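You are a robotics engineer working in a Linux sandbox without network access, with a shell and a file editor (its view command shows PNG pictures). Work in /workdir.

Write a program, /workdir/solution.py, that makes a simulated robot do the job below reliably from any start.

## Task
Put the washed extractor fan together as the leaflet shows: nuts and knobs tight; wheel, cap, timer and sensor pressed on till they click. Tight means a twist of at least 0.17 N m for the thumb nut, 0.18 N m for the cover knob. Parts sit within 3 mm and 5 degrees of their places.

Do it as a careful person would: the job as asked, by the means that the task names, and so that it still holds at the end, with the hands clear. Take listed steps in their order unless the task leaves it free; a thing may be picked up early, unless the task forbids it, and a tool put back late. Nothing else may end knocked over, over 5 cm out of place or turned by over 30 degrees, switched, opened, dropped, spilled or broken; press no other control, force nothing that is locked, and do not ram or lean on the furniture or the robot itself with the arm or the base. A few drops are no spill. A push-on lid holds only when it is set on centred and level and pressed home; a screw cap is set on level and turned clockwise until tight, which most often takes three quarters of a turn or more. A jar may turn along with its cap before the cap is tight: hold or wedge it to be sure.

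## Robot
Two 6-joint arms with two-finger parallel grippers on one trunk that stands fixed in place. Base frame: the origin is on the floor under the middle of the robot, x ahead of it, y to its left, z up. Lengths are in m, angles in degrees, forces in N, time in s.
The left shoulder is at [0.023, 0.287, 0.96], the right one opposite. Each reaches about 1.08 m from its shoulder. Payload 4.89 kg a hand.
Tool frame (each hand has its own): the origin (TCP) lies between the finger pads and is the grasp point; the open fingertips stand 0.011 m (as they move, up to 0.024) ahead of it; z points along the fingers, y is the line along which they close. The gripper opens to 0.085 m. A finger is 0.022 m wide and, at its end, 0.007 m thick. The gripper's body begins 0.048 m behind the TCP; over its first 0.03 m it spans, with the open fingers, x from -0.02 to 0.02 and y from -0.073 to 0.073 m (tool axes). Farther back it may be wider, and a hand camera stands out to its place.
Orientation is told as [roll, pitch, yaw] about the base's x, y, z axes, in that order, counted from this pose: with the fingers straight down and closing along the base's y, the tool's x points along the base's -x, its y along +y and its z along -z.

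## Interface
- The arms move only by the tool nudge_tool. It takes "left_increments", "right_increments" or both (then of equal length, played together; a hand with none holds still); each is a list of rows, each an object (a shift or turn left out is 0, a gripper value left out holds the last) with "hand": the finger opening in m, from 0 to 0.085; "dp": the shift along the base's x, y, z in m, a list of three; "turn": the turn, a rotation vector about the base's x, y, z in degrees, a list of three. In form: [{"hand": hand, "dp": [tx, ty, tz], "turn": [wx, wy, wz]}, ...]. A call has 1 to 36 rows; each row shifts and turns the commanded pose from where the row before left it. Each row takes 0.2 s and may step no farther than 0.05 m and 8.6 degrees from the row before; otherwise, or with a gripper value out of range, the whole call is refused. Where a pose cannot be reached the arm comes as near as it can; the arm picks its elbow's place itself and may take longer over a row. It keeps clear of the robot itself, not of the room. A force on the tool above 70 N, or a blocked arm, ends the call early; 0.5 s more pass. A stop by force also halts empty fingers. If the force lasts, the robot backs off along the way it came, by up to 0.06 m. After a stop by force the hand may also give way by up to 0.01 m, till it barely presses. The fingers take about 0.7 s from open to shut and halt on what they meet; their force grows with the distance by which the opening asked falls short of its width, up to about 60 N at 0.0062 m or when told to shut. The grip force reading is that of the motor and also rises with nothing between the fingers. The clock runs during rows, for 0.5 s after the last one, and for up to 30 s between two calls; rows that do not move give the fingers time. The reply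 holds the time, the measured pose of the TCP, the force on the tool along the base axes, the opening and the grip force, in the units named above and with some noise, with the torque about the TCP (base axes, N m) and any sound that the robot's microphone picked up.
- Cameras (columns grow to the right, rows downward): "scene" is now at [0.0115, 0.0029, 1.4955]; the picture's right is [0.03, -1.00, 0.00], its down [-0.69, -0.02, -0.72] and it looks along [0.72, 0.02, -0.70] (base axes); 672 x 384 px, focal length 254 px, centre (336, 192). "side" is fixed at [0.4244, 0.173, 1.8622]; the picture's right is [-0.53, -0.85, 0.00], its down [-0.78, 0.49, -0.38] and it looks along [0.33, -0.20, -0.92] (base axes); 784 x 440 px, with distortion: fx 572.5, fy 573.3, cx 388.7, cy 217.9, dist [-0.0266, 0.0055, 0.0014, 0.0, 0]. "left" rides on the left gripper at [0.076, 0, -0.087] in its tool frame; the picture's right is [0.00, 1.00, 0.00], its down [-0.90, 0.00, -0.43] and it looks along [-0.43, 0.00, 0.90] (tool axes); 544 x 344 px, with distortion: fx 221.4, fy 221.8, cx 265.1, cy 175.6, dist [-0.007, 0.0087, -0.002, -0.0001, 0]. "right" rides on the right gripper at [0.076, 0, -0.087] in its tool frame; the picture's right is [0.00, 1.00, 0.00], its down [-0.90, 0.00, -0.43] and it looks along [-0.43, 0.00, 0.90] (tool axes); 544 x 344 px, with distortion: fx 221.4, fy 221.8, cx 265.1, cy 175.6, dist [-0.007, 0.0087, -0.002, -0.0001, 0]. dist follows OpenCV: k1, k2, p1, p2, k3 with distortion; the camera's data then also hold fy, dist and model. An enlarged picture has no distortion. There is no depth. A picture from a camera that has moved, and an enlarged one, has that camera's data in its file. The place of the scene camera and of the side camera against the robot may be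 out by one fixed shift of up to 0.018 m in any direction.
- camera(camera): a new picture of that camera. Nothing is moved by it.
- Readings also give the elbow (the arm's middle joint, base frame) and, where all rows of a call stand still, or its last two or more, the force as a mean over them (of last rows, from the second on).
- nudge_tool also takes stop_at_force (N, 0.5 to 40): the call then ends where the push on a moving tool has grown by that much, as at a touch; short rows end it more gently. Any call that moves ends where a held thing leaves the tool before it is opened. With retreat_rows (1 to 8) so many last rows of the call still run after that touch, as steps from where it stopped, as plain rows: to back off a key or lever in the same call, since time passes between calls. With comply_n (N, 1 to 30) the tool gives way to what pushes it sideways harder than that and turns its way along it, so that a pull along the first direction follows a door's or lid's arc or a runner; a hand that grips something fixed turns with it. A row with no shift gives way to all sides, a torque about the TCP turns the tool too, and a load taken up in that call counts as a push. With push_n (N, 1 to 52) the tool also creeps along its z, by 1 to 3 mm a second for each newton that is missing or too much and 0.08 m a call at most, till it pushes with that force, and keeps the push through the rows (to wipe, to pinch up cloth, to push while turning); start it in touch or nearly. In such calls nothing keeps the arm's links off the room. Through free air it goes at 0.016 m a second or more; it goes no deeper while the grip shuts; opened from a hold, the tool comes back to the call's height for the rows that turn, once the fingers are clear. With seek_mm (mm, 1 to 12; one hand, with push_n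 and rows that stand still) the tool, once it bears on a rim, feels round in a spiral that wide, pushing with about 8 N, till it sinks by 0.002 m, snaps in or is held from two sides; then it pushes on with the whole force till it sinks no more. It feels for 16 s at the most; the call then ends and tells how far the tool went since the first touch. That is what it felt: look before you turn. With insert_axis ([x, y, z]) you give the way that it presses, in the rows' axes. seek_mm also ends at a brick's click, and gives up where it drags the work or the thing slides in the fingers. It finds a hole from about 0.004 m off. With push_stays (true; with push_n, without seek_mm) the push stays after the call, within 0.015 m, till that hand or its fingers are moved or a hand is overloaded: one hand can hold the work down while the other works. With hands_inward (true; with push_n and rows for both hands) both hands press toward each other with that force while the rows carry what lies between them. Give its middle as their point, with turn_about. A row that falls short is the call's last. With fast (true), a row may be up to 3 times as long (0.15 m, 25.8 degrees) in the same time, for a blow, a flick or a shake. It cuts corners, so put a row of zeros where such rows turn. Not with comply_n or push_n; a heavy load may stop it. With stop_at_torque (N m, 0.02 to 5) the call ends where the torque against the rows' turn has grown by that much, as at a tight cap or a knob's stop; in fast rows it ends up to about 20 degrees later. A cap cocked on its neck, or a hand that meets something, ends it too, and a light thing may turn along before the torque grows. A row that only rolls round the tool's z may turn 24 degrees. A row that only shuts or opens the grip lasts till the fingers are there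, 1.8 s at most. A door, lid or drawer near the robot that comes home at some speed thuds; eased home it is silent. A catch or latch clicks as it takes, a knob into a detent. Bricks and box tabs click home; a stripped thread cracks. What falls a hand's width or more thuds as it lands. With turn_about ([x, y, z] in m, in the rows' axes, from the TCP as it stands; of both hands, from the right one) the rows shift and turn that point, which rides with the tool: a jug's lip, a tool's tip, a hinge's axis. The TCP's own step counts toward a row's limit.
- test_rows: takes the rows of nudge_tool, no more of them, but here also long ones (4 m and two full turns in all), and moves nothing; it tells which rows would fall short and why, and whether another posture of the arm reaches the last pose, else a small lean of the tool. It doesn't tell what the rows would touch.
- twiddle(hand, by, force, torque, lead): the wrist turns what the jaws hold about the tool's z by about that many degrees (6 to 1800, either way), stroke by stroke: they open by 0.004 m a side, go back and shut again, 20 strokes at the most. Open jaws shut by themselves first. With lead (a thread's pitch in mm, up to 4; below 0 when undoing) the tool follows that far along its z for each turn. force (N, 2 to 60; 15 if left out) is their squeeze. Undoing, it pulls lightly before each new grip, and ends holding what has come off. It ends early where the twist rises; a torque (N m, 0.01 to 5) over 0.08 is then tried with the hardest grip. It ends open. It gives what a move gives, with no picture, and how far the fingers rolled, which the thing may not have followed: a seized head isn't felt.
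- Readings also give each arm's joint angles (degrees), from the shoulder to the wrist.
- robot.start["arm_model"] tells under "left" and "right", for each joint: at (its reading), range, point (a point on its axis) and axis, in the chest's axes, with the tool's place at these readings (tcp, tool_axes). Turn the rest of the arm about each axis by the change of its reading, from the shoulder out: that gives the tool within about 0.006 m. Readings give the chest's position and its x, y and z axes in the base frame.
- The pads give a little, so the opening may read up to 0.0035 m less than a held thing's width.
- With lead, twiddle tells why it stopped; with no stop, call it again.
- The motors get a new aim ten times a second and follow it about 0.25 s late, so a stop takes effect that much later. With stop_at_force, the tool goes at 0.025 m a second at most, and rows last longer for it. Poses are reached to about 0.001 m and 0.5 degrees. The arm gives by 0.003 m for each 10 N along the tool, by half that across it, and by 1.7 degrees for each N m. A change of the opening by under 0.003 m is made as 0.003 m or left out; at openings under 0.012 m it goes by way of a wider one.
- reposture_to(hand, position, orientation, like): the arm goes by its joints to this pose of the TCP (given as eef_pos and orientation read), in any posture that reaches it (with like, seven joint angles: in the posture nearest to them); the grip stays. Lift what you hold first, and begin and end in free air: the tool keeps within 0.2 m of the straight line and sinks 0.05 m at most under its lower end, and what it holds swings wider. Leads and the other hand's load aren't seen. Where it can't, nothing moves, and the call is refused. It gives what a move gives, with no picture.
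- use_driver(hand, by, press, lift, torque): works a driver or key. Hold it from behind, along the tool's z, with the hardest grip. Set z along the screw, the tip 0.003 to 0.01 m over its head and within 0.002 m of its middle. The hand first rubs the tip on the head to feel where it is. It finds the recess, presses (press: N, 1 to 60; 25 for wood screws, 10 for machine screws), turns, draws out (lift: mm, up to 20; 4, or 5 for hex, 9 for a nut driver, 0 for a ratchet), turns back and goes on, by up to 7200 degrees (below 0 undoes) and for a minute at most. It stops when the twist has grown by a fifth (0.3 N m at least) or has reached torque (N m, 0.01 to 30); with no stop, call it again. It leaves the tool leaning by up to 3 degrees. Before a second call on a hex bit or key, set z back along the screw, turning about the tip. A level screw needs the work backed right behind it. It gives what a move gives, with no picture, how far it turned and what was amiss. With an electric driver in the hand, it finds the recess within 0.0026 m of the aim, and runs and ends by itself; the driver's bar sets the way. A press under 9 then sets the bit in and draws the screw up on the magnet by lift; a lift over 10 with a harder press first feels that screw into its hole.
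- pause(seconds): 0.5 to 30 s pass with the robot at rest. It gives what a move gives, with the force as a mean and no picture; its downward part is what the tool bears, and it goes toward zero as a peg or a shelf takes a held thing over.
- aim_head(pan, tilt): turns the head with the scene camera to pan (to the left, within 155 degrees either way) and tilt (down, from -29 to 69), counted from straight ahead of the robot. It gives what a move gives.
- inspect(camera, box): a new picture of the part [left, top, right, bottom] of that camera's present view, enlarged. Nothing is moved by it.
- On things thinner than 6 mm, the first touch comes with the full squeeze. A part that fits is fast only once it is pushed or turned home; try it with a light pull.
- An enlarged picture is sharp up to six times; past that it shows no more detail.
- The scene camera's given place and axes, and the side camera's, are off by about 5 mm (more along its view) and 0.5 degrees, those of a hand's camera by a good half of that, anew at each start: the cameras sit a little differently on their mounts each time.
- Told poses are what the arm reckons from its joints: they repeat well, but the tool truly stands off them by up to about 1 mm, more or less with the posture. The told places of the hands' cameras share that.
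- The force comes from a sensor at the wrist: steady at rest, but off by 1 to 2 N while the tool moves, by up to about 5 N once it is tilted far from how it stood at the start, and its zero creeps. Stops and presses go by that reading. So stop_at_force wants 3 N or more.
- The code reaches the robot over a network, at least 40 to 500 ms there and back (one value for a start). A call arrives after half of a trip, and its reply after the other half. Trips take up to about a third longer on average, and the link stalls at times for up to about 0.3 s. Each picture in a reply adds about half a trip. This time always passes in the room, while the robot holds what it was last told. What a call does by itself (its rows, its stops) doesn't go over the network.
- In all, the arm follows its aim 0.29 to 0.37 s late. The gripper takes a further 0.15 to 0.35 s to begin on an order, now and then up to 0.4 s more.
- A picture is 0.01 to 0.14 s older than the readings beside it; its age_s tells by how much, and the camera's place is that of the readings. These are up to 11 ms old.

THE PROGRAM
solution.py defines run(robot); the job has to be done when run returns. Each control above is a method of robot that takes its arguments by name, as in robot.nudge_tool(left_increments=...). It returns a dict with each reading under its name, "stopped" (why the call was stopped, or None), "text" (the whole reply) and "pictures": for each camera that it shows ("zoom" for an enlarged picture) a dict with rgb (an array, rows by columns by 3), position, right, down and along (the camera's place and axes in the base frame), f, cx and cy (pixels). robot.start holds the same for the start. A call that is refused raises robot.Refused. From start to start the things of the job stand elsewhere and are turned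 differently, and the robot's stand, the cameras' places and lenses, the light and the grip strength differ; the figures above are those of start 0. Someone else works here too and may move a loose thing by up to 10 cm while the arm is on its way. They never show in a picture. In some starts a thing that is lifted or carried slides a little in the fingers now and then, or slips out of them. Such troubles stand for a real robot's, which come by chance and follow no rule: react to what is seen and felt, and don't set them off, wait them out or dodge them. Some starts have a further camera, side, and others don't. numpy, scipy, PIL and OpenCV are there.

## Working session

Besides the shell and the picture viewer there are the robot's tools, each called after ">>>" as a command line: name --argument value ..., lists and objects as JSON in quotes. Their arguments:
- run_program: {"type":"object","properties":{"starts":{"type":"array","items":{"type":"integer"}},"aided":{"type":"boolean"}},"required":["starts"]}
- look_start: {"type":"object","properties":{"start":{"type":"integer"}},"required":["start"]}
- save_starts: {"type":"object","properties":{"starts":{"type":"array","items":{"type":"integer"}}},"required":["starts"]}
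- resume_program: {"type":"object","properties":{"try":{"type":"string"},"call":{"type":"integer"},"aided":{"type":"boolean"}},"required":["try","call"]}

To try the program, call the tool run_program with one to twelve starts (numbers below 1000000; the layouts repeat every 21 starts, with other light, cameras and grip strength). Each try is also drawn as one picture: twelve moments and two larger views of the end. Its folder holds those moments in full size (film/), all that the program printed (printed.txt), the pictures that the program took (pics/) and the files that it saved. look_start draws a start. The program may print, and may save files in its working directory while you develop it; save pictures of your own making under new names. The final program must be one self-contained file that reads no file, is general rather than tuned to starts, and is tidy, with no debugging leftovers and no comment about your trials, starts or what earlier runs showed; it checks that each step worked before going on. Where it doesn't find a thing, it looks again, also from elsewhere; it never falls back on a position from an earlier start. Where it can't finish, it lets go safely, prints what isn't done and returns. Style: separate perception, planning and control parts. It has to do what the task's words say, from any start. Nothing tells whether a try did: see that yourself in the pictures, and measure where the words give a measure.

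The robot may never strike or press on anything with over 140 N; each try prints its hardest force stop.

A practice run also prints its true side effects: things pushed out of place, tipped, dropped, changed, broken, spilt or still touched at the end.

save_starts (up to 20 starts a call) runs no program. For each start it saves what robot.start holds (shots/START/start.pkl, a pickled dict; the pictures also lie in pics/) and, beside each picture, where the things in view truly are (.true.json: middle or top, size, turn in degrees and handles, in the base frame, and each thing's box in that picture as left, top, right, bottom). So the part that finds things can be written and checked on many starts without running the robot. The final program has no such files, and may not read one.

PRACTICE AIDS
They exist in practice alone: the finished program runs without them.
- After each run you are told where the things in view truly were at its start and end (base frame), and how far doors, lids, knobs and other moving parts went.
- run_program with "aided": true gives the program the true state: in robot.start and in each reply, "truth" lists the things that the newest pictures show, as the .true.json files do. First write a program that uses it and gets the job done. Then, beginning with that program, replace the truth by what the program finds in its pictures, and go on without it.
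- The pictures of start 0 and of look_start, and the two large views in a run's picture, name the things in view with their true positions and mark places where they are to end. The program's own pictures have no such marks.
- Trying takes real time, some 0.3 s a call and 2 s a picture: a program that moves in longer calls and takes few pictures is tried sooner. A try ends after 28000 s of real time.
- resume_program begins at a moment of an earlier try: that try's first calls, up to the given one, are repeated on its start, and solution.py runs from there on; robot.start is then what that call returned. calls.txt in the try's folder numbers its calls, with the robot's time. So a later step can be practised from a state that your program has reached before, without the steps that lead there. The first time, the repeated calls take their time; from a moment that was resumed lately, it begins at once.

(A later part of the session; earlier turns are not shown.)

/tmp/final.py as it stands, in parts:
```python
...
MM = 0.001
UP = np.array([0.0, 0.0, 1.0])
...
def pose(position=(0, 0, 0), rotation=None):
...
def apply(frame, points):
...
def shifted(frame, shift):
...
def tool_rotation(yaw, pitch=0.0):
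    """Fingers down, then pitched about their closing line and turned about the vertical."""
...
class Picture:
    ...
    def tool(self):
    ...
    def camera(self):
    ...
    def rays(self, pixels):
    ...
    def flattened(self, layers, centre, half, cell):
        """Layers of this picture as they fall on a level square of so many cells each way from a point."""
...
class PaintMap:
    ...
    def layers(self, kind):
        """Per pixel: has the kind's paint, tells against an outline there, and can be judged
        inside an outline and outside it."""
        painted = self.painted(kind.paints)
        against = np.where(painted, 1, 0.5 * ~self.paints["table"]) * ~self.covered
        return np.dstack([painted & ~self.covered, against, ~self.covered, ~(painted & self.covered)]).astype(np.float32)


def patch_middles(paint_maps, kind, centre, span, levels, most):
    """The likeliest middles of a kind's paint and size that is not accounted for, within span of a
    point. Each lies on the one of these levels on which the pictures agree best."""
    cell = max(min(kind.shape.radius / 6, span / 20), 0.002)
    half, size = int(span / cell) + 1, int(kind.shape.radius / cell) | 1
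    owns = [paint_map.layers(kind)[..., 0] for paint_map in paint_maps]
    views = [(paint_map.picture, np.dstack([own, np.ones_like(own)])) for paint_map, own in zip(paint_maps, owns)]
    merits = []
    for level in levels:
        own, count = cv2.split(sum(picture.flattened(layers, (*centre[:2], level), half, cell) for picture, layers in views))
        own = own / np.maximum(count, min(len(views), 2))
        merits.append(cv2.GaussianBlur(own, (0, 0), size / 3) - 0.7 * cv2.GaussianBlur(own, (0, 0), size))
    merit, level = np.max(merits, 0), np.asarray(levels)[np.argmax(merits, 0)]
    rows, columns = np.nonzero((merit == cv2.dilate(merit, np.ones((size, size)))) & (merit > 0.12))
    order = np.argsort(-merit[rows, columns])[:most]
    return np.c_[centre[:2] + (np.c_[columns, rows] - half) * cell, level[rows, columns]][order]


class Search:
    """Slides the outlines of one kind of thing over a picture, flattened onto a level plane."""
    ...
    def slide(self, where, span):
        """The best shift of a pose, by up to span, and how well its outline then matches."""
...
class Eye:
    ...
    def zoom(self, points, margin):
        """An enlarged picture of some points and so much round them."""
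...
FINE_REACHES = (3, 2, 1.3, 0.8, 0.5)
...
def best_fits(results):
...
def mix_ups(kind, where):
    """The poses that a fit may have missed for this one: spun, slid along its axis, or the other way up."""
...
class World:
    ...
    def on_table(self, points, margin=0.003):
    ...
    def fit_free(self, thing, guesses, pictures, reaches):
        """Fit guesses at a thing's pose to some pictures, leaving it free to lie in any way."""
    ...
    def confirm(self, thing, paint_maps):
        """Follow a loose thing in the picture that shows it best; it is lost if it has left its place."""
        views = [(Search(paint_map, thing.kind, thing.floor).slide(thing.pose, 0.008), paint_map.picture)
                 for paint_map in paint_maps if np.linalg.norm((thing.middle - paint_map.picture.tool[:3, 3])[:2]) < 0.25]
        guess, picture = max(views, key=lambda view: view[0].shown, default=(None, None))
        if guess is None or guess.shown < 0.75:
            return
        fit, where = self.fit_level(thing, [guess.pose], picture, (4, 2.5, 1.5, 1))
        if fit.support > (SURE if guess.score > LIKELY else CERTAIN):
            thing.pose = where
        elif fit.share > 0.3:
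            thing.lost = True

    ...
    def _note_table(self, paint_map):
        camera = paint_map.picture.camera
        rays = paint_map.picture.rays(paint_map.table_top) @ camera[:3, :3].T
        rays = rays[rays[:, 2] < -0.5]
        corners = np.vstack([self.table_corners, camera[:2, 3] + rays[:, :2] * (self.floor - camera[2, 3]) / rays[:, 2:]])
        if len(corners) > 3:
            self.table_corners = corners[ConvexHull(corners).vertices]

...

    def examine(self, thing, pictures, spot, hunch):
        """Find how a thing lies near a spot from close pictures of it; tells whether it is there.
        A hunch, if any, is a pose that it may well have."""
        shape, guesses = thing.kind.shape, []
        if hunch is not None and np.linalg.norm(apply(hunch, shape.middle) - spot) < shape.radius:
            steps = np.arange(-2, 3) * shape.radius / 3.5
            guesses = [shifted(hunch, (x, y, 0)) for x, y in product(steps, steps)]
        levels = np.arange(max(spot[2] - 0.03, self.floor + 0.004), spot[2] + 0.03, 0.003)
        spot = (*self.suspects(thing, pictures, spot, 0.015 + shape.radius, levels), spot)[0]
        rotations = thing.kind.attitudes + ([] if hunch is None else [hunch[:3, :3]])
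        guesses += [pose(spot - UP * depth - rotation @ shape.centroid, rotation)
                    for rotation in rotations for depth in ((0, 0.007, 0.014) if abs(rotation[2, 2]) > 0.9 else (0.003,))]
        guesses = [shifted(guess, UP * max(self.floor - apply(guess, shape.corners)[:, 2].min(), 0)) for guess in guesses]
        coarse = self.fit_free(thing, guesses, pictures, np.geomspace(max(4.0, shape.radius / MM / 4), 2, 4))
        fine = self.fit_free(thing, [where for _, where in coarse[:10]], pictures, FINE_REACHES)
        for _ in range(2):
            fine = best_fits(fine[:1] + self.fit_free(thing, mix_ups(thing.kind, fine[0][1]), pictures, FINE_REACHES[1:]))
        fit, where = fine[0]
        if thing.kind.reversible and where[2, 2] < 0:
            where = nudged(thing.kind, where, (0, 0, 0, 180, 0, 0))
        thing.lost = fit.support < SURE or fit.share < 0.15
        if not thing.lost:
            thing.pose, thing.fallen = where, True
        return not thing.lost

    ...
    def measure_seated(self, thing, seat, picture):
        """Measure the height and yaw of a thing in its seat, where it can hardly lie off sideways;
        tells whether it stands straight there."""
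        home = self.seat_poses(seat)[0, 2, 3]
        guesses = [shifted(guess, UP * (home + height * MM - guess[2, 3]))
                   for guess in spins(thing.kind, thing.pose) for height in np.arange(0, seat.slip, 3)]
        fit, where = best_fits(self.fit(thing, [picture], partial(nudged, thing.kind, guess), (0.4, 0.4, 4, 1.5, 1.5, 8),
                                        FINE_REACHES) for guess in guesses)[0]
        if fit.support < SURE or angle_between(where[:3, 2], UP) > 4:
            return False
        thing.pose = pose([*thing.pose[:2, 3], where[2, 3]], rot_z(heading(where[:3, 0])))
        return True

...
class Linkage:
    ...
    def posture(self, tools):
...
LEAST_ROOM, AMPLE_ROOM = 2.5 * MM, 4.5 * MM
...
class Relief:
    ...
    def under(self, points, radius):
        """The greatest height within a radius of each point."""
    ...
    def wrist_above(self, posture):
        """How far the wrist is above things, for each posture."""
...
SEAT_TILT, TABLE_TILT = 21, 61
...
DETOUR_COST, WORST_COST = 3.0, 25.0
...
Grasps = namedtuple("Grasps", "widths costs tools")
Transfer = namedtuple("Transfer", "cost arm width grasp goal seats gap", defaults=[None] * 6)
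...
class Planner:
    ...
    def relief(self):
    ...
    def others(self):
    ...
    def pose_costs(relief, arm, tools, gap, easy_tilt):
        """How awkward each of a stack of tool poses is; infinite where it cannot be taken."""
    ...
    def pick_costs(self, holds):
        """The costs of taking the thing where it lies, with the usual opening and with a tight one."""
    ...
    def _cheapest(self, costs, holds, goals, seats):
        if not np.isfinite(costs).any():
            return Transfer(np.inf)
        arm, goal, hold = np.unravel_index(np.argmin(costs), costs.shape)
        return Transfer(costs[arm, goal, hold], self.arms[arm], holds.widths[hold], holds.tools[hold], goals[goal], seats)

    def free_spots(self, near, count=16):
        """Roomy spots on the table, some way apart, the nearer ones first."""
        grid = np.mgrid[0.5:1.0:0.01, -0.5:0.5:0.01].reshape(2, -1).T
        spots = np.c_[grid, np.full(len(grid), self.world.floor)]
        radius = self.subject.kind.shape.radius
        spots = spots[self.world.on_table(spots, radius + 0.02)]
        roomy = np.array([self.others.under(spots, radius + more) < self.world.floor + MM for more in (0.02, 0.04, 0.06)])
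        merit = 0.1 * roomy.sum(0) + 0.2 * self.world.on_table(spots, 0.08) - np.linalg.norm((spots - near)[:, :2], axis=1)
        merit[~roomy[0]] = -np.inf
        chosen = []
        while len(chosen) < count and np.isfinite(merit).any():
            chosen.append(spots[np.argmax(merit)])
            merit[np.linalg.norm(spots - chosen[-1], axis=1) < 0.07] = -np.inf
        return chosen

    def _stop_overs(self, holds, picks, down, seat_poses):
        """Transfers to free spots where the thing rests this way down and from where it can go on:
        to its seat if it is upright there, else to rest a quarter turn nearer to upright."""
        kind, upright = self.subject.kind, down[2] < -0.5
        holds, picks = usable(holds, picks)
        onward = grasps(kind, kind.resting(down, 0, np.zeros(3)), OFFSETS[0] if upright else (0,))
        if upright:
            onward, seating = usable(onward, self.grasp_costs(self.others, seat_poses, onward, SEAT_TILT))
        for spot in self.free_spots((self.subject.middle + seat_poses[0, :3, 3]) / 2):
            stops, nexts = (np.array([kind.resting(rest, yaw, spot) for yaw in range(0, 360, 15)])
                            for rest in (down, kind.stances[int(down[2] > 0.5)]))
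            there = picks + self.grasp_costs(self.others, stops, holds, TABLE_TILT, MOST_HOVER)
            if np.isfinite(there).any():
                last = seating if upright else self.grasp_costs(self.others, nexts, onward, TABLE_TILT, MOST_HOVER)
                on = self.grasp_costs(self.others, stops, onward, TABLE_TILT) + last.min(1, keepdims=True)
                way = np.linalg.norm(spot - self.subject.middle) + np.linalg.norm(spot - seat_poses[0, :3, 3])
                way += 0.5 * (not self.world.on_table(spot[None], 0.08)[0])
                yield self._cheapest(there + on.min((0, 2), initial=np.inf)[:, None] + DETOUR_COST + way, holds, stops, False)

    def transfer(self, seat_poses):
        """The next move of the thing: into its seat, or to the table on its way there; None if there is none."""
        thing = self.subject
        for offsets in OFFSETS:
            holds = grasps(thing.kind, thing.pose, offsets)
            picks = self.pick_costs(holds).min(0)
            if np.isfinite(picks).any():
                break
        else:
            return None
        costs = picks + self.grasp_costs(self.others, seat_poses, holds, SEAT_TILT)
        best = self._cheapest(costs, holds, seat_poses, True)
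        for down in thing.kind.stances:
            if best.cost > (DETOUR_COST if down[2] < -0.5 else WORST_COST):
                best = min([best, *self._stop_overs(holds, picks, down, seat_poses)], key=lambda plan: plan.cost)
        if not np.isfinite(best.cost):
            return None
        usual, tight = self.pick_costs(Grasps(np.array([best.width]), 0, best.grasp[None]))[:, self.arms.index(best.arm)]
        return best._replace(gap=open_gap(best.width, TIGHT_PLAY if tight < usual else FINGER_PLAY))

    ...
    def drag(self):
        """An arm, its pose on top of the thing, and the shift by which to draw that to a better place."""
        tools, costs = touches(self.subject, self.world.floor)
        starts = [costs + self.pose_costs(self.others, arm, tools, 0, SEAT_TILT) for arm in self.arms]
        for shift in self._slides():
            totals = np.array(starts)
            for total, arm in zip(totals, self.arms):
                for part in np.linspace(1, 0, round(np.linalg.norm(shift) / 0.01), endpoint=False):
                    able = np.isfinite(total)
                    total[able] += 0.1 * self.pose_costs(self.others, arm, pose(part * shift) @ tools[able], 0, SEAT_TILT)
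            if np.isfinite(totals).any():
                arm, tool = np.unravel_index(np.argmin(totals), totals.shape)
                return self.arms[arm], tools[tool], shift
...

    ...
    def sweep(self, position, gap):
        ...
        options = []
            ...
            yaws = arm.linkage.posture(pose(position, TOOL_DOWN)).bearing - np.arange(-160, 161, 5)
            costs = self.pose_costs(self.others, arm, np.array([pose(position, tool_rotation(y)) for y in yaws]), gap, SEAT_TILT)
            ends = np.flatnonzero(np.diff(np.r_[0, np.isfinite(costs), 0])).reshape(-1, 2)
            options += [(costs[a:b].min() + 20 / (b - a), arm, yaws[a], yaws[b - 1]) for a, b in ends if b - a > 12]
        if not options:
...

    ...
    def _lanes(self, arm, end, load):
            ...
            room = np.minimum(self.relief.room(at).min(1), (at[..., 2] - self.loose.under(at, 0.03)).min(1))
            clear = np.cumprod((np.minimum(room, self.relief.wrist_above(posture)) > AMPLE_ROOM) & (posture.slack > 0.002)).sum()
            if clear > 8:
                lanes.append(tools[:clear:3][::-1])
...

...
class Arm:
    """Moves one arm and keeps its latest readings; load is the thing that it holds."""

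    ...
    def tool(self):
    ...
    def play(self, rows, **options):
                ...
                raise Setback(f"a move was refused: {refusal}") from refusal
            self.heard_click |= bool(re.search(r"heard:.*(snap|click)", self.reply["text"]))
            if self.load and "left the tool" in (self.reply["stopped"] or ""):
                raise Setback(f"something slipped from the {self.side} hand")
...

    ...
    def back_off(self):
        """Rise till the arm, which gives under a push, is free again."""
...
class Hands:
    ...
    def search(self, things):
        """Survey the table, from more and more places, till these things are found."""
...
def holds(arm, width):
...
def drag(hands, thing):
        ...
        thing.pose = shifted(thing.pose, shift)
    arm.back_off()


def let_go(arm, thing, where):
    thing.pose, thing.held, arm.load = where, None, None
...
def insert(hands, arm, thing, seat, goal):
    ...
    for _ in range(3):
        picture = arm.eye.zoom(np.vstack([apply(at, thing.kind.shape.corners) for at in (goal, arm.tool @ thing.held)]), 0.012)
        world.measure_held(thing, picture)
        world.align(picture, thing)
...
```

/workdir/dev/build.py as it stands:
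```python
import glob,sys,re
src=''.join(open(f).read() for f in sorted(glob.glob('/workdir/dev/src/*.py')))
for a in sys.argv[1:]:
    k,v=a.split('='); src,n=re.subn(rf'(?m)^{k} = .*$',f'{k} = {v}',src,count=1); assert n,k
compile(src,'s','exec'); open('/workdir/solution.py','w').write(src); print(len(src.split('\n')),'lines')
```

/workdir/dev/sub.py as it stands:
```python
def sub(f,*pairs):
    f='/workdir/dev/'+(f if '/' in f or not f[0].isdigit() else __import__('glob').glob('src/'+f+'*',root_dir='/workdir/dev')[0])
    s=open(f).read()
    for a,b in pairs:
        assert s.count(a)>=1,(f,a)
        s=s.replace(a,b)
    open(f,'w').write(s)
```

```bash
cd /workdir/dev; python - <<'EOF'
from sub import sub
sub('35',('''        return np.dstack([painted & ~self.covered, against, ~self.covered, ~(painted & self.covered)]).astype(np.float32)
''','''        layers = [painted & ~self.covered, against, ~self.covered, ~(painted & self.covered)]
        return np.dstack(layers).astype(np.float32)
'''),
('''        own, count = cv2.split(sum(picture.flattened(layers, (*centre[:2], level), half, cell) for picture, layers in views))
''','''        flats = [picture.flattened(layers, (*centre[:2], level), half, cell) for picture, layers in views]
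        own, count = cv2.split(sum(flats))
'''))
sub('40',('''        views = [(Search(paint_map, thing.kind, thing.floor).slide(thing.pose, 0.008), paint_map.picture)
                 for paint_map in paint_maps if np.linalg.norm((thing.middle - paint_map.picture.tool[:3, 3])[:2]) < 0.25]
''','''        near = [each for each in paint_maps if np.linalg.norm((thing.middle - each.picture.tool[:3, 3])[:2]) < 0.25]
        views = [(Search(each, thing.kind, thing.floor).slide(thing.pose, 0.008), each.picture) for each in near]
'''),
('''        corners = np.vstack([self.table_corners, camera[:2, 3] + rays[:, :2] * (self.floor - camera[2, 3]) / rays[:, 2:]])
''','''        seen = camera[:2, 3] + rays[:, :2] * (self.floor - camera[2, 3]) / rays[:, 2:]
        corners = np.vstack([self.table_corners, seen])
'''),
('''    def examine(self, thing, pictures, spot, hunch):
        """Find how a thing lies near a spot from close pictures of it; tells whether it is there.
        A hunch, if any, is a pose that it may well have."""
''','''    def _ways_to_lie(self, thing, pictures, spot, hunch):
        """Guesses at the pose of a thing that lies in any way near a spot."""
'''),
('''        guesses += [pose(spot - UP * depth - rotation @ shape.centroid, rotation)
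                    for rotation in rotations for depth in ((0, 0.007, 0.014) if abs(rotation[2, 2]) > 0.9 else (0.003,))]
        guesses = [shifted(guess, UP * max(self.floor - apply(guess, shape.corners)[:, 2].min(), 0)) for guess in guesses]
''','''        for rotation in rotations:
            depths = (0, 0.007, 0.014) if abs(rotation[2, 2]) > 0.9 else (0.003,)
            guesses += [pose(spot - UP * depth - rotation @ shape.centroid, rotation) for depth in depths]
        return [shifted(guess, UP * max(self.floor - apply(guess, shape.corners)[:, 2].min(), 0)) for guess in guesses]

    def examine(self, thing, pictures, spot, hunch):
        """Find how a thing lies near a spot from close pictures of it; tells whether it is there.
        A hunch, if any, is a pose that it may well have."""
        shape, guesses = thing.kind.shape, self._ways_to_lie(thing, pictures, spot, hunch)
'''),
('''            fine = best_fits(fine[:1] + self.fit_free(thing, mix_ups(thing.kind, fine[0][1]), pictures, FINE_REACHES[1:]))
''','''            others = self.fit_free(thing, mix_ups(thing.kind, fine[0][1]), pictures, FINE_REACHES[1:])
            fine = best_fits(fine[:1] + others)
'''),
('''        fit, where = best_fits(self.fit(thing, [picture], partial(nudged, thing.kind, guess), (0.4, 0.4, 4, 1.5, 1.5, 8),
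                                        FINE_REACHES) for guess in guesses)[0]
''','''        spread = (0.4, 0.4, 4, 1.5, 1.5, 8)
        fit, where = best_fits(self.fit(thing, [picture], partial(nudged, thing.kind, guess), spread, FINE_REACHES)
                               for guess in guesses)[0]
'''))
sub('55',('''        return Transfer(costs[arm, goal, hold], self.arms[arm], holds.widths[hold], holds.tools[hold], goals[goal], seats)
''','''        return Transfer(costs.min(), self.arms[arm], holds.widths[hold], holds.tools[hold], goals[goal], seats)
'''),
('''        roomy = np.array([self.others.under(spots, radius + more) < self.world.floor + MM for more in (0.02, 0.04, 0.06)])
        merit = 0.1 * roomy.sum(0) + 0.2 * self.world.on_table(spots, 0.08) - np.linalg.norm((spots - near)[:, :2], axis=1)
''','''        tops = np.array([self.others.under(spots, radius + more) for more in (0.02, 0.04, 0.06)])
        roomy, distance = tops < self.world.floor + MM, np.linalg.norm((spots - near)[:, :2], axis=1)
        merit = 0.1 * roomy.sum(0) + 0.2 * self.world.on_table(spots, 0.08) - distance
'''),
('''                yield self._cheapest(there + on.min((0, 2), initial=np.inf)[:, None] + DETOUR_COST + way, holds, stops, False)
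''','''                costs = there + on.min((0, 2), initial=np.inf)[:, None] + DETOUR_COST + way
                yield self._cheapest(costs, holds, stops, False)
'''),
('''        usual, tight = self.pick_costs(Grasps(np.array([best.width]), 0, best.grasp[None]))[:, self.arms.index(best.arm)]
''','''        chosen = Grasps(np.array([best.width]), 0, best.grasp[None])
        usual, tight = self.pick_costs(chosen)[:, self.arms.index(best.arm)]
'''),
('''                    total[able] += 0.1 * self.pose_costs(self.others, arm, pose(part * shift) @ tools[able], 0, SEAT_TILT)
''','''                    drawn = pose(part * shift) @ tools[able]
                    total[able] += 0.1 * self.pose_costs(self.others, arm, drawn, 0, SEAT_TILT)
'''),
('''            costs = self.pose_costs(self.others, arm, np.array([pose(position, tool_rotation(y)) for y in yaws]), gap, SEAT_TILT)
''','''            tools = np.array([pose(position, tool_rotation(yaw)) for yaw in yaws])
            costs = self.pose_costs(self.others, arm, tools, gap, SEAT_TILT)
'''),
('''            clear = np.cumprod((np.minimum(room, self.relief.wrist_above(posture)) > AMPLE_ROOM) & (posture.slack > 0.002)).sum()
''','''            room = np.minimum(room, self.relief.wrist_above(posture))
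            clear = np.cumprod((room > AMPLE_ROOM) & (posture.slack > 0.002)).sum()
'''))
sub('70',('''        picture = arm.eye.zoom(np.vstack([apply(at, thing.kind.shape.corners) for at in (goal, arm.tool @ thing.held)]), 0.012)
''','''        corners = np.vstack([apply(at, thing.kind.shape.corners) for at in (goal, arm.tool @ thing.held)])
        picture = arm.eye.zoom(corners, 0.012)
'''),
('''    arm.back_off()
    if not thing.clicked:
''','''    arm.back_off()
    thing.clicked = arm.heard_click
    if not thing.clicked:
'''))
sub('60',('''            self.heard_click |= bool(re.search(r"heard:.*(snap|click)", self.reply["text"]))
''','''            for sound in re.findall("snap|click|pop", " ".join(re.findall("heard:.*", self.reply["text"]))):
                self.heard_click = sound != "pop"
'''),
('''    """Moves one arm and keeps its latest readings; load is the thing that it holds."""''',
'''    """Moves one arm and keeps its latest readings. load is the thing that it holds;
    heard_click tells that a catch has taken and has not popped open since."""'''))
EOF
python final.py; grep -n "time\." /tmp/final.py; grep -n "heard" /workdir/runs/033_start3/calls.txt | head -3
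```

```text
2279 lines
used once: ['run']
debug words: ['time.']
1867:        """Go over a spot with the hand that is nearer, and turn that hand three ways; gives its eye each time."""
```

```bash
cd /workdir/dev; cp -r src src_033; python build.py ATTEMPTS=8; df -h /workdir | tail -1; du -sh /workdir/runs
```

```text
2385 lines
/dev/vda        252G   14G   68G  17% /
12G	/workdir/runs
```

>>> run_program --starts '[63,64,65,66,67,68,69,70,71,72,73,74]' --aided true

```text
start 63: the program ran to its end; ended at 1510 s after 493 calls; force stops 0; side effects: none; picture: runs/034_start63/film.png
truly, at the start (base frame, m): fan motor middle [0.851, -0.19, 0.784], turned -162.0 degrees; filter cassette middle [0.786, -0.395, 0.765], turned -123.0 degrees; fan cover middle [0.875, 0.325, 0.798], turned 43.0 degrees; thumb nut middle [0.777, -0.188, 0.746], turned 57.0 degrees; thumb nut middle [0.909, -0.283, 0.746], turned -103.0 degrees; blower wheel middle [0.651, -0.225, 0.756], turned 5.0 degrees; shaft cap middle [0.809, -0.313, 0.746], turned -147.0 degrees; timer module middle [0.662, -0.13, 0.753], turned 66.0 degrees; humidity sensor middle [0.669, -0.359, 0.749], turned 5.0 degrees; cover knob middle [0.688, 0.341, 0.75], turned -52.0 degrees; cover knob middle [0.703, 0.245, 0.75], turned 160.0 degrees
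truly, at the end (base frame, m): fan motor middle [0.814, 0.017, 0.808], turned -91.0 degrees; filter cassette middle [0.777, -0.052, 0.789], turned -90.0 degrees; fan cover middle [0.814, 0.0, 0.822], turned -90.0 degrees; thumb nut middle [0.857, 0.016, 0.803], turned 50.0 degrees; thumb nut middle [0.773, 0.016, 0.803], turned -132.0 degrees; blower wheel middle [0.814, 0.017, 0.829], turned 26.0 degrees; shaft cap middle [0.814, 0.017, 0.851], turned -132.0 degrees; timer module middle [0.865, -0.06, 0.781], turned 90.0 degrees; humidity sensor middle [0.867, 0.078, 0.781], turned -118.0 degrees; cover knob middle [0.815, -0.092, 0.873], turned -99.0 degrees; cover knob middle [0.815, 0.092, 0.873], turned 125.0 degrees
Trying again: something slipped from the left hand
Trying again: the cover is not where it was
real 1324 cpu 100

start 64: the program ran to its end; ended at 1397 s after 473 calls; force stops 0; side effects: none; picture: runs/034_start64/film.png
truly, at the start (base frame, m): fan motor middle [0.948, 0.047, 0.784], turned -117.0 degrees; filter cassette middle [0.683, -0.37, 0.765], turned 132.0 degrees; fan cover middle [0.847, 0.339, 0.798], turned -25.0 degrees; thumb nut middle [0.668, 0.207, 0.746], turned 142.0 degrees; thumb nut middle [0.87, -0.114, 0.746], turned -167.0 degrees; blower wheel middle [0.81, -0.319, 0.756], turned -163.0 degrees; shaft cap middle [0.858, -0.16, 0.746], turned -10.0 degrees; timer module middle [0.727, -0.133, 0.753], turned 127.0 degrees; humidity sensor middle [0.668, 0.092, 0.749], turned -133.0 degrees; cover knob middle [0.637, 0.295, 0.75], turned 157.0 degrees; cover knob middle [0.673, 0.399, 0.75], turned -2.0 degrees
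truly, at the end (base frame, m): fan motor middle [0.815, 0.067, 0.808], turned -90.0 degrees; filter cassette middle [0.777, -0.002, 0.789], turned -90.0 degrees; fan cover middle [0.815, 0.05, 0.822], turned -90.0 degrees; thumb nut middle [0.773, 0.066, 0.803], turned 109.0 degrees; thumb nut middle [0.857, 0.066, 0.803], turned -152.0 degrees; blower wheel middle [0.815, 0.067, 0.829], turned -134.0 degrees; shaft cap middle [0.815, 0.067, 0.851], turned 5.0 degrees; timer module middle [0.865, -0.01, 0.781], turned 91.0 degrees; humidity sensor middle [0.867, 0.128, 0.781], turned -91.0 degrees; cover knob middle [0.815, 0.142, 0.873], turned 140.0 degrees; cover knob middle [0.815, -0.042, 0.873], turned -72.0 degrees
real 1214 cpu 70

start 65: the program ran to its end; ended at 1606 s after 507 calls; force stops 0; side effects: none; picture: runs/034_start65/film.png
truly, at the start (base frame, m): fan motor middle [0.769, -0.154, 0.784], turned -31.0 degrees; filter cassette middle [0.679, -0.157, 0.765], turned -148.0 degrees; fan cover middle [0.843, 0.292, 0.798], turned -171.0 degrees; thumb nut middle [0.623, -0.209, 0.746], turned 51.0 degrees; thumb nut middle [0.855, -0.15, 0.746], turned 41.0 degrees; blower wheel middle [0.899, -0.285, 0.756], turned -18.0 degrees; shaft cap middle [0.658, -0.1, 0.746], turned -152.0 degrees; timer module middle [0.634, 0.031, 0.753], turned 165.0 degrees; humidity sensor middle [0.642, -0.38, 0.749], turned -166.0 degrees; cover knob middle [0.635, 0.218, 0.75], turned -166.0 degrees; cover knob middle [0.642, 0.315, 0.75], turned -82.0 degrees
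truly, at the end (base frame, m): fan motor middle [0.765, 0.066, 0.808], turned -90.0 degrees; filter cassette middle [0.727, -0.002, 0.789], turned -90.0 degrees; fan cover middle [0.765, 0.05, 0.822], turned 90.0 degrees; thumb nut middle [0.723, 0.066, 0.803], turned 48.0 degrees; thumb nut middle [0.807, 0.066, 0.803], turned 58.0 degrees; blower wheel middle [0.765, 0.066, 0.829], turned 13.0 degrees; shaft cap middle [0.765, 0.066, 0.851], turned -107.0 degrees; timer module middle [0.815, -0.01, 0.781], turned -91.0 degrees; humidity sensor middle [0.817, 0.128, 0.781], turned -1.0 degrees; cover knob middle [0.765, 0.142, 0.873], turned 164.0 degrees; cover knob middle [0.765, -0.042, 0.873], turned -144.0 degrees
Trying again: the sensor is not where it was
Trying again: something slipped from the left hand
real 1364 cpu 90

start 66: the program ran to its end; ended at 1488 s after 481 calls; force stops 0; side effects: none; picture: runs/034_start66/film.png
truly, at the start (base frame, m): fan motor middle [0.939, -0.2, 0.784], turned 68.0 degrees; filter cassette middle [0.745, -0.253, 0.765], turned -126.0 degrees; fan cover middle [0.779, 0.287, 0.798], turned 134.0 degrees; thumb nut middle [0.93, -0.395, 0.746], turned -75.0 degrees; thumb nut middle [0.629, -0.279, 0.746], turned -5.0 degrees; blower wheel middle [0.931, -0.052, 0.756], turned 155.0 degrees; shaft cap middle [0.652, -0.497, 0.746], turned 90.0 degrees; timer module middle [0.74, -0.326, 0.753], turned 161.0 degrees; humidity sensor middle [0.658, -0.084, 0.749], turned 0.0 degrees; cover knob middle [0.624, -0.035, 0.75], turned 137.0 degrees; cover knob middle [0.603, 0.306, 0.75], turned -24.0 degrees
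truly, at the end (base frame, m): fan motor middle [0.765, -0.034, 0.808], turned 90.0 degrees; filter cassette middle [0.727, -0.101, 0.789], turned -90.0 degrees; fan cover middle [0.765, -0.049, 0.822], turned 90.0 degrees; thumb nut middle [0.723, -0.034, 0.803], turned -99.0 degrees; thumb nut middle [0.807, -0.034, 0.803], turned -18.0 degrees; blower wheel middle [0.765, -0.034, 0.829], turned 139.0 degrees; shaft cap middle [0.765, -0.034, 0.851], turned 119.0 degrees; timer module middle [0.815, -0.11, 0.781], turned -89.0 degrees; humidity sensor middle [0.817, 0.028, 0.781], turned 136.0 degrees; cover knob middle [0.765, 0.042, 0.873], turned 133.0 degrees; cover knob middle [0.765, -0.142, 0.873], turned -88.0 degrees
Trying again: the motor is not where it was
real 1274 cpu 76

start 67: the program ran to its end; ended at 1659 s after 537 calls; force stops 0; side effects: none; picture: runs/034_start67/film.png
truly, at the start (base frame, m): fan motor middle [0.735, -0.402, 0.784], turned 133.0 degrees; filter cassette middle [0.827, -0.109, 0.765], turned -42.0 degrees; fan cover middle [0.909, 0.293, 0.798], turned 167.0 degrees; thumb nut middle [0.894, -0.33, 0.746], turned -148.0 degrees; thumb nut middle [0.718, -0.287, 0.746], turned 129.0 degrees; blower wheel middle [0.924, -0.215, 0.756], turned 143.0 degrees; shaft cap middle [0.739, -0.103, 0.746], turned 120.0 degrees; timer module middle [0.676, 0.063, 0.753], turned 50.0 degrees; humidity sensor middle [1.012, -0.064, 0.749], turned -67.0 degrees; cover knob middle [0.695, 0.297, 0.75], turned 101.0 degrees; cover knob middle [0.689, 0.236, 0.75], turned -39.0 degrees
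truly, at the end (base frame, m): fan motor middle [0.815, 0.066, 0.808], turned 90.0 degrees; filter cassette middle [0.777, -0.002, 0.789], turned 90.0 degrees; fan cover middle [0.814, 0.051, 0.822], turned 90.0 degrees; thumb nut middle [0.773, 0.066, 0.803], turned -140.0 degrees; thumb nut middle [0.857, 0.066, 0.803], turned 149.0 degrees; blower wheel middle [0.815, 0.066, 0.829], turned 174.0 degrees; shaft cap middle [0.815, 0.066, 0.851], turned 136.0 degrees; timer module middle [0.865, -0.01, 0.781], turned -90.0 degrees; humidity sensor middle [0.867, 0.128, 0.781], turned -94.0 degrees; cover knob middle [0.815, -0.042, 0.873], turned 50.0 degrees; cover knob middle [0.815, 0.142, 0.873], turned -84.0 degrees
Trying again: the timer has shifted in the fingers
Trying again: something slipped from the right hand
real 1400 cpu 107

start 68: the program ran to its end; ended at 1294 s after 505 calls; force stops 0; side effects: none; picture: runs/034_start68/film.png
truly, at the start (base frame, m): fan motor middle [0.895, -0.27, 0.784], turned 20.0 degrees; filter cassette middle [0.812, -0.408, 0.765], turned 11.0 degrees; fan cover middle [0.844, 0.222, 0.798], turned -4.0 degrees; thumb nut middle [0.701, -0.011, 0.746], turned -59.0 degrees; thumb nut middle [0.674, -0.331, 0.746], turned 120.0 degrees; blower wheel middle [0.848, -0.516, 0.756], turned -167.0 degrees; shaft cap middle [0.873, -0.362, 0.746], turned 26.0 degrees; timer module middle [0.811, -0.214, 0.753], turned 143.0 degrees; humidity sensor middle [0.966, -0.094, 0.749], turned -153.0 degrees; cover knob middle [0.682, 0.106, 0.75], turned -33.0 degrees; cover knob middle [0.668, 0.227, 0.75], turned 96.0 degrees
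truly, at the end (base frame, m): fan motor middle [0.815, -0.034, 0.808], turned 90.0 degrees; filter cassette middle [0.778, -0.102, 0.789], turned 90.0 degrees; fan cover middle [0.814, -0.049, 0.822], turned -90.0 degrees; thumb nut middle [0.857, -0.034, 0.803], turned -76.0 degrees; thumb nut middle [0.773, -0.034, 0.803], turned 110.0 degrees; blower wheel middle [0.815, -0.034, 0.829], turned -137.0 degrees; shaft cap middle [0.815, -0.034, 0.851], turned -19.0 degrees; timer module middle [0.865, -0.11, 0.781], turned -90.0 degrees; humidity sensor middle [0.867, 0.028, 0.781], turned -80.0 degrees; cover knob middle [0.815, 0.042, 0.873], turned -44.0 degrees; cover knob middle [0.815, -0.142, 0.873], turned 28.0 degrees
real 1202 cpu 75

start 69: the program ran to its end; ended at 1580 s after 535 calls; force stops 0; side effects: none; picture: runs/034_start69/film.png
truly, at the start (base frame, m): fan motor middle [0.913, 0.004, 0.784], turned -2.0 degrees; filter cassette middle [0.683, -0.271, 0.765], turned -60.0 degrees; fan cover middle [0.791, 0.294, 0.798], turned 98.0 degrees; thumb nut middle [0.63, 0.029, 0.746], turned -177.0 degrees; thumb nut middle [0.923, -0.079, 0.746], turned 6.0 degrees; blower wheel middle [0.644, -0.149, 0.756], turned 123.0 degrees; shaft cap middle [0.744, -0.179, 0.746], turned 169.0 degrees; timer module middle [0.819, -0.305, 0.753], turned -169.0 degrees; humidity sensor middle [0.622, -0.295, 0.749], turned -74.0 degrees; cover knob middle [0.624, 0.217, 0.75], turned 170.0 degrees; cover knob middle [0.662, 0.377, 0.75], turned -98.0 degrees
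truly, at the end (base frame, m): fan motor middle [0.765, 0.016, 0.808], turned -91.0 degrees; filter cassette middle [0.727, -0.052, 0.789], turned 90.0 degrees; fan cover middle [0.765, -0.001, 0.822], turned 89.0 degrees; thumb nut middle [0.723, 0.016, 0.803], turned 143.0 degrees; thumb nut middle [0.807, 0.016, 0.803], turned -19.0 degrees; blower wheel middle [0.765, 0.016, 0.829], turned 137.0 degrees; shaft cap middle [0.765, 0.016, 0.851], turned 79.0 degrees; timer module middle [0.815, -0.06, 0.781], turned -90.0 degrees; humidity sensor middle [0.817, 0.078, 0.781], turned -106.0 degrees; cover knob middle [0.765, 0.092, 0.873], turned 142.0 degrees; cover knob middle [0.765, -0.092, 0.873], turned 140.0 degrees
Trying again: the motor is not where it was
Trying again: something slipped from the left hand
Trying again: something slipped from the left hand
real 1371 cpu 114

start 70: the program ran to its end; ended at 1384 s after 448 calls; force stops 0; side effects: none; picture: runs/034_start70/film.png
truly, at the start (base frame, m): fan motor middle [0.733, -0.49, 0.784], turned 0.0 degrees; filter cassette middle [0.597, -0.376, 0.765], turned -21.0 degrees; fan cover middle [0.849, 0.216, 0.798], turned -177.0 degrees; thumb nut middle [0.642, -0.205, 0.746], turned -6.0 degrees; thumb nut middle [0.667, -0.262, 0.746], turned -96.0 degrees; blower wheel middle [0.726, -0.359, 0.756], turned -100.0 degrees; shaft cap middle [0.607, -0.146, 0.746], turned -14.0 degrees; timer module middle [0.816, -0.248, 0.753], turned -94.0 degrees; humidity sensor middle [0.883, -0.193, 0.749], turned 97.0 degrees; cover knob middle [0.643, 0.281, 0.75], turned -119.0 degrees; cover knob middle [0.754, 0.087, 0.75], turned 8.0 degrees
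truly, at the end (base frame, m): fan motor middle [0.765, -0.034, 0.808], turned 90.0 degrees; filter cassette middle [0.727, -0.102, 0.789], turned 90.0 degrees; fan cover middle [0.765, -0.051, 0.822], turned 90.0 degrees; thumb nut middle [0.807, -0.034, 0.803], turned -16.0 degrees; thumb nut middle [0.723, -0.034, 0.803], turned -127.0 degrees; blower wheel middle [0.765, -0.034, 0.829], turned -86.0 degrees; shaft cap middle [0.765, -0.034, 0.851], turned 75.0 degrees; timer module middle [0.815, -0.11, 0.781], turned -90.0 degrees; humidity sensor middle [0.817, 0.028, 0.781], turned -60.0 degrees; cover knob middle [0.765, -0.142, 0.873], turned 168.0 degrees; cover knob middle [0.765, 0.042, 0.873], turned 75.0 degrees
Trying again: the knob is not where it was
real 1192 cpu 71

start 71: the program ran to its end; ended at 1478 s after 483 calls; force stops 0; side effects: none; picture: runs/034_start71/film.png
truly, at the start (base frame, m): fan motor middle [0.906, -0.032, 0.784], turned -142.0 degrees; filter cassette middle [0.822, -0.227, 0.765], turned -62.0 degrees; fan cover middle [0.88, 0.334, 0.798], turned 89.0 degrees; thumb nut middle [0.781, -0.133, 0.746], turned -15.0 degrees; thumb nut middle [0.714, -0.281, 0.746], turned -14.0 degrees; blower wheel middle [0.593, -0.305, 0.756], turned -19.0 degrees; shaft cap middle [0.699, -0.342, 0.746], turned -162.0 degrees; timer module middle [0.718, -0.122, 0.753], turned 112.0 degrees; humidity sensor middle [0.606, 0.158, 0.749], turned -170.0 degrees; cover knob middle [0.678, 0.202, 0.75], turned -166.0 degrees; cover knob middle [0.695, 0.256, 0.75], turned 105.0 degrees
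truly, at the end (base frame, m): fan motor middle [0.764, 0.066, 0.808], turned -89.0 degrees; filter cassette middle [0.727, -0.002, 0.789], turned 91.0 degrees; fan cover middle [0.764, 0.049, 0.822], turned -90.0 degrees; thumb nut middle [0.807, 0.066, 0.803], turned 5.0 degrees; thumb nut middle [0.723, 0.066, 0.803], turned -19.0 degrees; blower wheel middle [0.764, 0.066, 0.829], turned 12.0 degrees; shaft cap middle [0.764, 0.066, 0.851], turned 170.0 degrees; timer module middle [0.815, -0.01, 0.781], turned 90.0 degrees; humidity sensor middle [0.817, 0.128, 0.781], turned 166.0 degrees; cover knob middle [0.765, 0.142, 0.873], turned -155.0 degrees; cover knob middle [0.765, -0.042, 0.873], turned 43.0 degrees
Trying again: the wheel is not where it was
real 1284 cpu 91

start 72: the program ran to its end; ended at 1377 s after 460 calls; force stops 0; side effects: none; picture: runs/034_start72/film.png
truly, at the start (base frame, m): fan motor middle [0.687, -0.226, 0.784], turned 172.0 degrees; filter cassette middle [0.689, -0.342, 0.765], turned 123.0 degrees; fan cover middle [0.877, 0.296, 0.798], turned -91.0 degrees; thumb nut middle [0.894, 0.091, 0.746], turned -43.0 degrees; thumb nut middle [0.719, -0.402, 0.746], turned -24.0 degrees; blower wheel middle [0.867, -0.239, 0.756], turned -17.0 degrees; shaft cap middle [0.609, -0.021, 0.746], turned 113.0 degrees; timer module middle [0.742, -0.11, 0.753], turned 95.0 degrees; humidity sensor middle [0.617, -0.069, 0.749], turned 179.0 degrees; cover knob middle [0.708, 0.207, 0.75], turned 76.0 degrees; cover knob middle [0.734, 0.366, 0.75], turned 121.0 degrees
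truly, at the end (base frame, m): fan motor middle [0.765, 0.066, 0.808], turned -89.0 degrees; filter cassette middle [0.727, -0.002, 0.789], turned -90.0 degrees; fan cover middle [0.765, 0.049, 0.822], turned 90.0 degrees; thumb nut middle [0.807, 0.066, 0.803], turned -77.0 degrees; thumb nut middle [0.723, 0.066, 0.803], turned -22.0 degrees; blower wheel middle [0.765, 0.066, 0.829], turned 14.0 degrees; shaft cap middle [0.765, 0.066, 0.851], turned 128.0 degrees; timer module middle [0.815, -0.01, 0.781], turned -89.0 degrees; humidity sensor middle [0.817, 0.128, 0.781], turned -106.0 degrees; cover knob middle [0.765, 0.142, 0.873], turned 133.0 degrees; cover knob middle [0.765, -0.042, 0.873], turned 54.0 degrees
Trying again: the cover is not where it was
real 1198 cpu 76

start 73: the program ran to its end; ended at 1502 s after 529 calls; force stops 0; side effects: none; picture: runs/034_start73/film.png
truly, at the start (base frame, m): fan motor middle [0.959, -0.228, 0.784], turned -13.0 degrees; filter cassette middle [0.744, -0.375, 0.765], turned -109.0 degrees; fan cover middle [0.84, 0.271, 0.798], turned -18.0 degrees; thumb nut middle [0.918, 0.002, 0.746], turned -134.0 degrees; thumb nut middle [0.686, -0.338, 0.746], turned -180.0 degrees; blower wheel middle [0.722, -0.215, 0.756], turned 147.0 degrees; shaft cap middle [0.758, -0.438, 0.746], turned 40.0 degrees; timer module middle [0.621, 0.016, 0.753], turned 17.0 degrees; humidity sensor middle [0.696, -0.478, 0.749], turned -105.0 degrees; cover knob middle [0.616, 0.156, 0.75], turned 4.0 degrees; cover knob middle [0.645, 0.224, 0.75], turned 23.0 degrees
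truly, at the end (base frame, m): fan motor middle [0.765, 0.015, 0.808], turned 90.0 degrees; filter cassette middle [0.728, -0.051, 0.789], turned -90.0 degrees; fan cover middle [0.765, 0.0, 0.822], turned -89.0 degrees; thumb nut middle [0.807, 0.016, 0.803], turned -138.0 degrees; thumb nut middle [0.723, 0.016, 0.803], turned -174.0 degrees; blower wheel middle [0.765, 0.015, 0.829], turned 159.0 degrees; shaft cap middle [0.764, 0.015, 0.851], turned 101.0 degrees; timer module middle [0.815, -0.06, 0.781], turned -90.0 degrees; humidity sensor middle [0.817, 0.078, 0.781], turned -119.0 degrees; cover knob middle [0.765, 0.092, 0.873], turned -23.0 degrees; cover knob middle [0.765, -0.092, 0.873], turned -35.0 degrees
Trying again: the cover has shifted in the fingers
Trying again: the cover is not where it was
Trying again: something slipped from the left hand
real 1325 cpu 104

start 74: the program ran to its end; ended at 1344 s after 484 calls; force stops 0; side effects: none; picture: runs/034_start74/film.png
truly, at the start (base frame, m): fan motor middle [0.882, -0.151, 0.784], turned -79.0 degrees; filter cassette middle [0.89, -0.431, 0.765], turned 20.0 degrees; fan cover middle [0.876, 0.214, 0.798], turned -29.0 degrees; thumb nut middle [0.648, -0.367, 0.746], turned 131.0 degrees; thumb nut middle [0.661, 0.037, 0.746], turned 96.0 degrees; blower wheel middle [0.773, -0.296, 0.756], turned 32.0 degrees; shaft cap middle [0.639, -0.182, 0.746], turned -162.0 degrees; timer module middle [0.906, -0.069, 0.753], turned -116.0 degrees; humidity sensor middle [0.698, -0.169, 0.749], turned -115.0 degrees; cover knob middle [0.701, 0.356, 0.75], turned -177.0 degrees; cover knob middle [0.679, 0.266, 0.75], turned 145.0 degrees
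truly, at the end (base frame, m): fan motor middle [0.764, 0.016, 0.808], turned -90.0 degrees; filter cassette middle [0.727, -0.052, 0.789], turned 90.0 degrees; fan cover middle [0.764, 0.0, 0.822], turned -90.0 degrees; thumb nut middle [0.723, 0.016, 0.803], turned 124.0 degrees; thumb nut middle [0.807, 0.016, 0.803], turned 80.0 degrees; blower wheel middle [0.764, 0.016, 0.829], turned 48.0 degrees; shaft cap middle [0.764, 0.016, 0.851], turned 93.0 degrees; timer module middle [0.815, -0.06, 0.781], turned -90.0 degrees; humidity sensor middle [0.817, 0.078, 0.781], turned 61.0 degrees; cover knob middle [0.765, -0.092, 0.873], turned 101.0 degrees; cover knob middle [0.765, 0.092, 0.873], turned 95.0 degrees
real 1189 cpu 74
```

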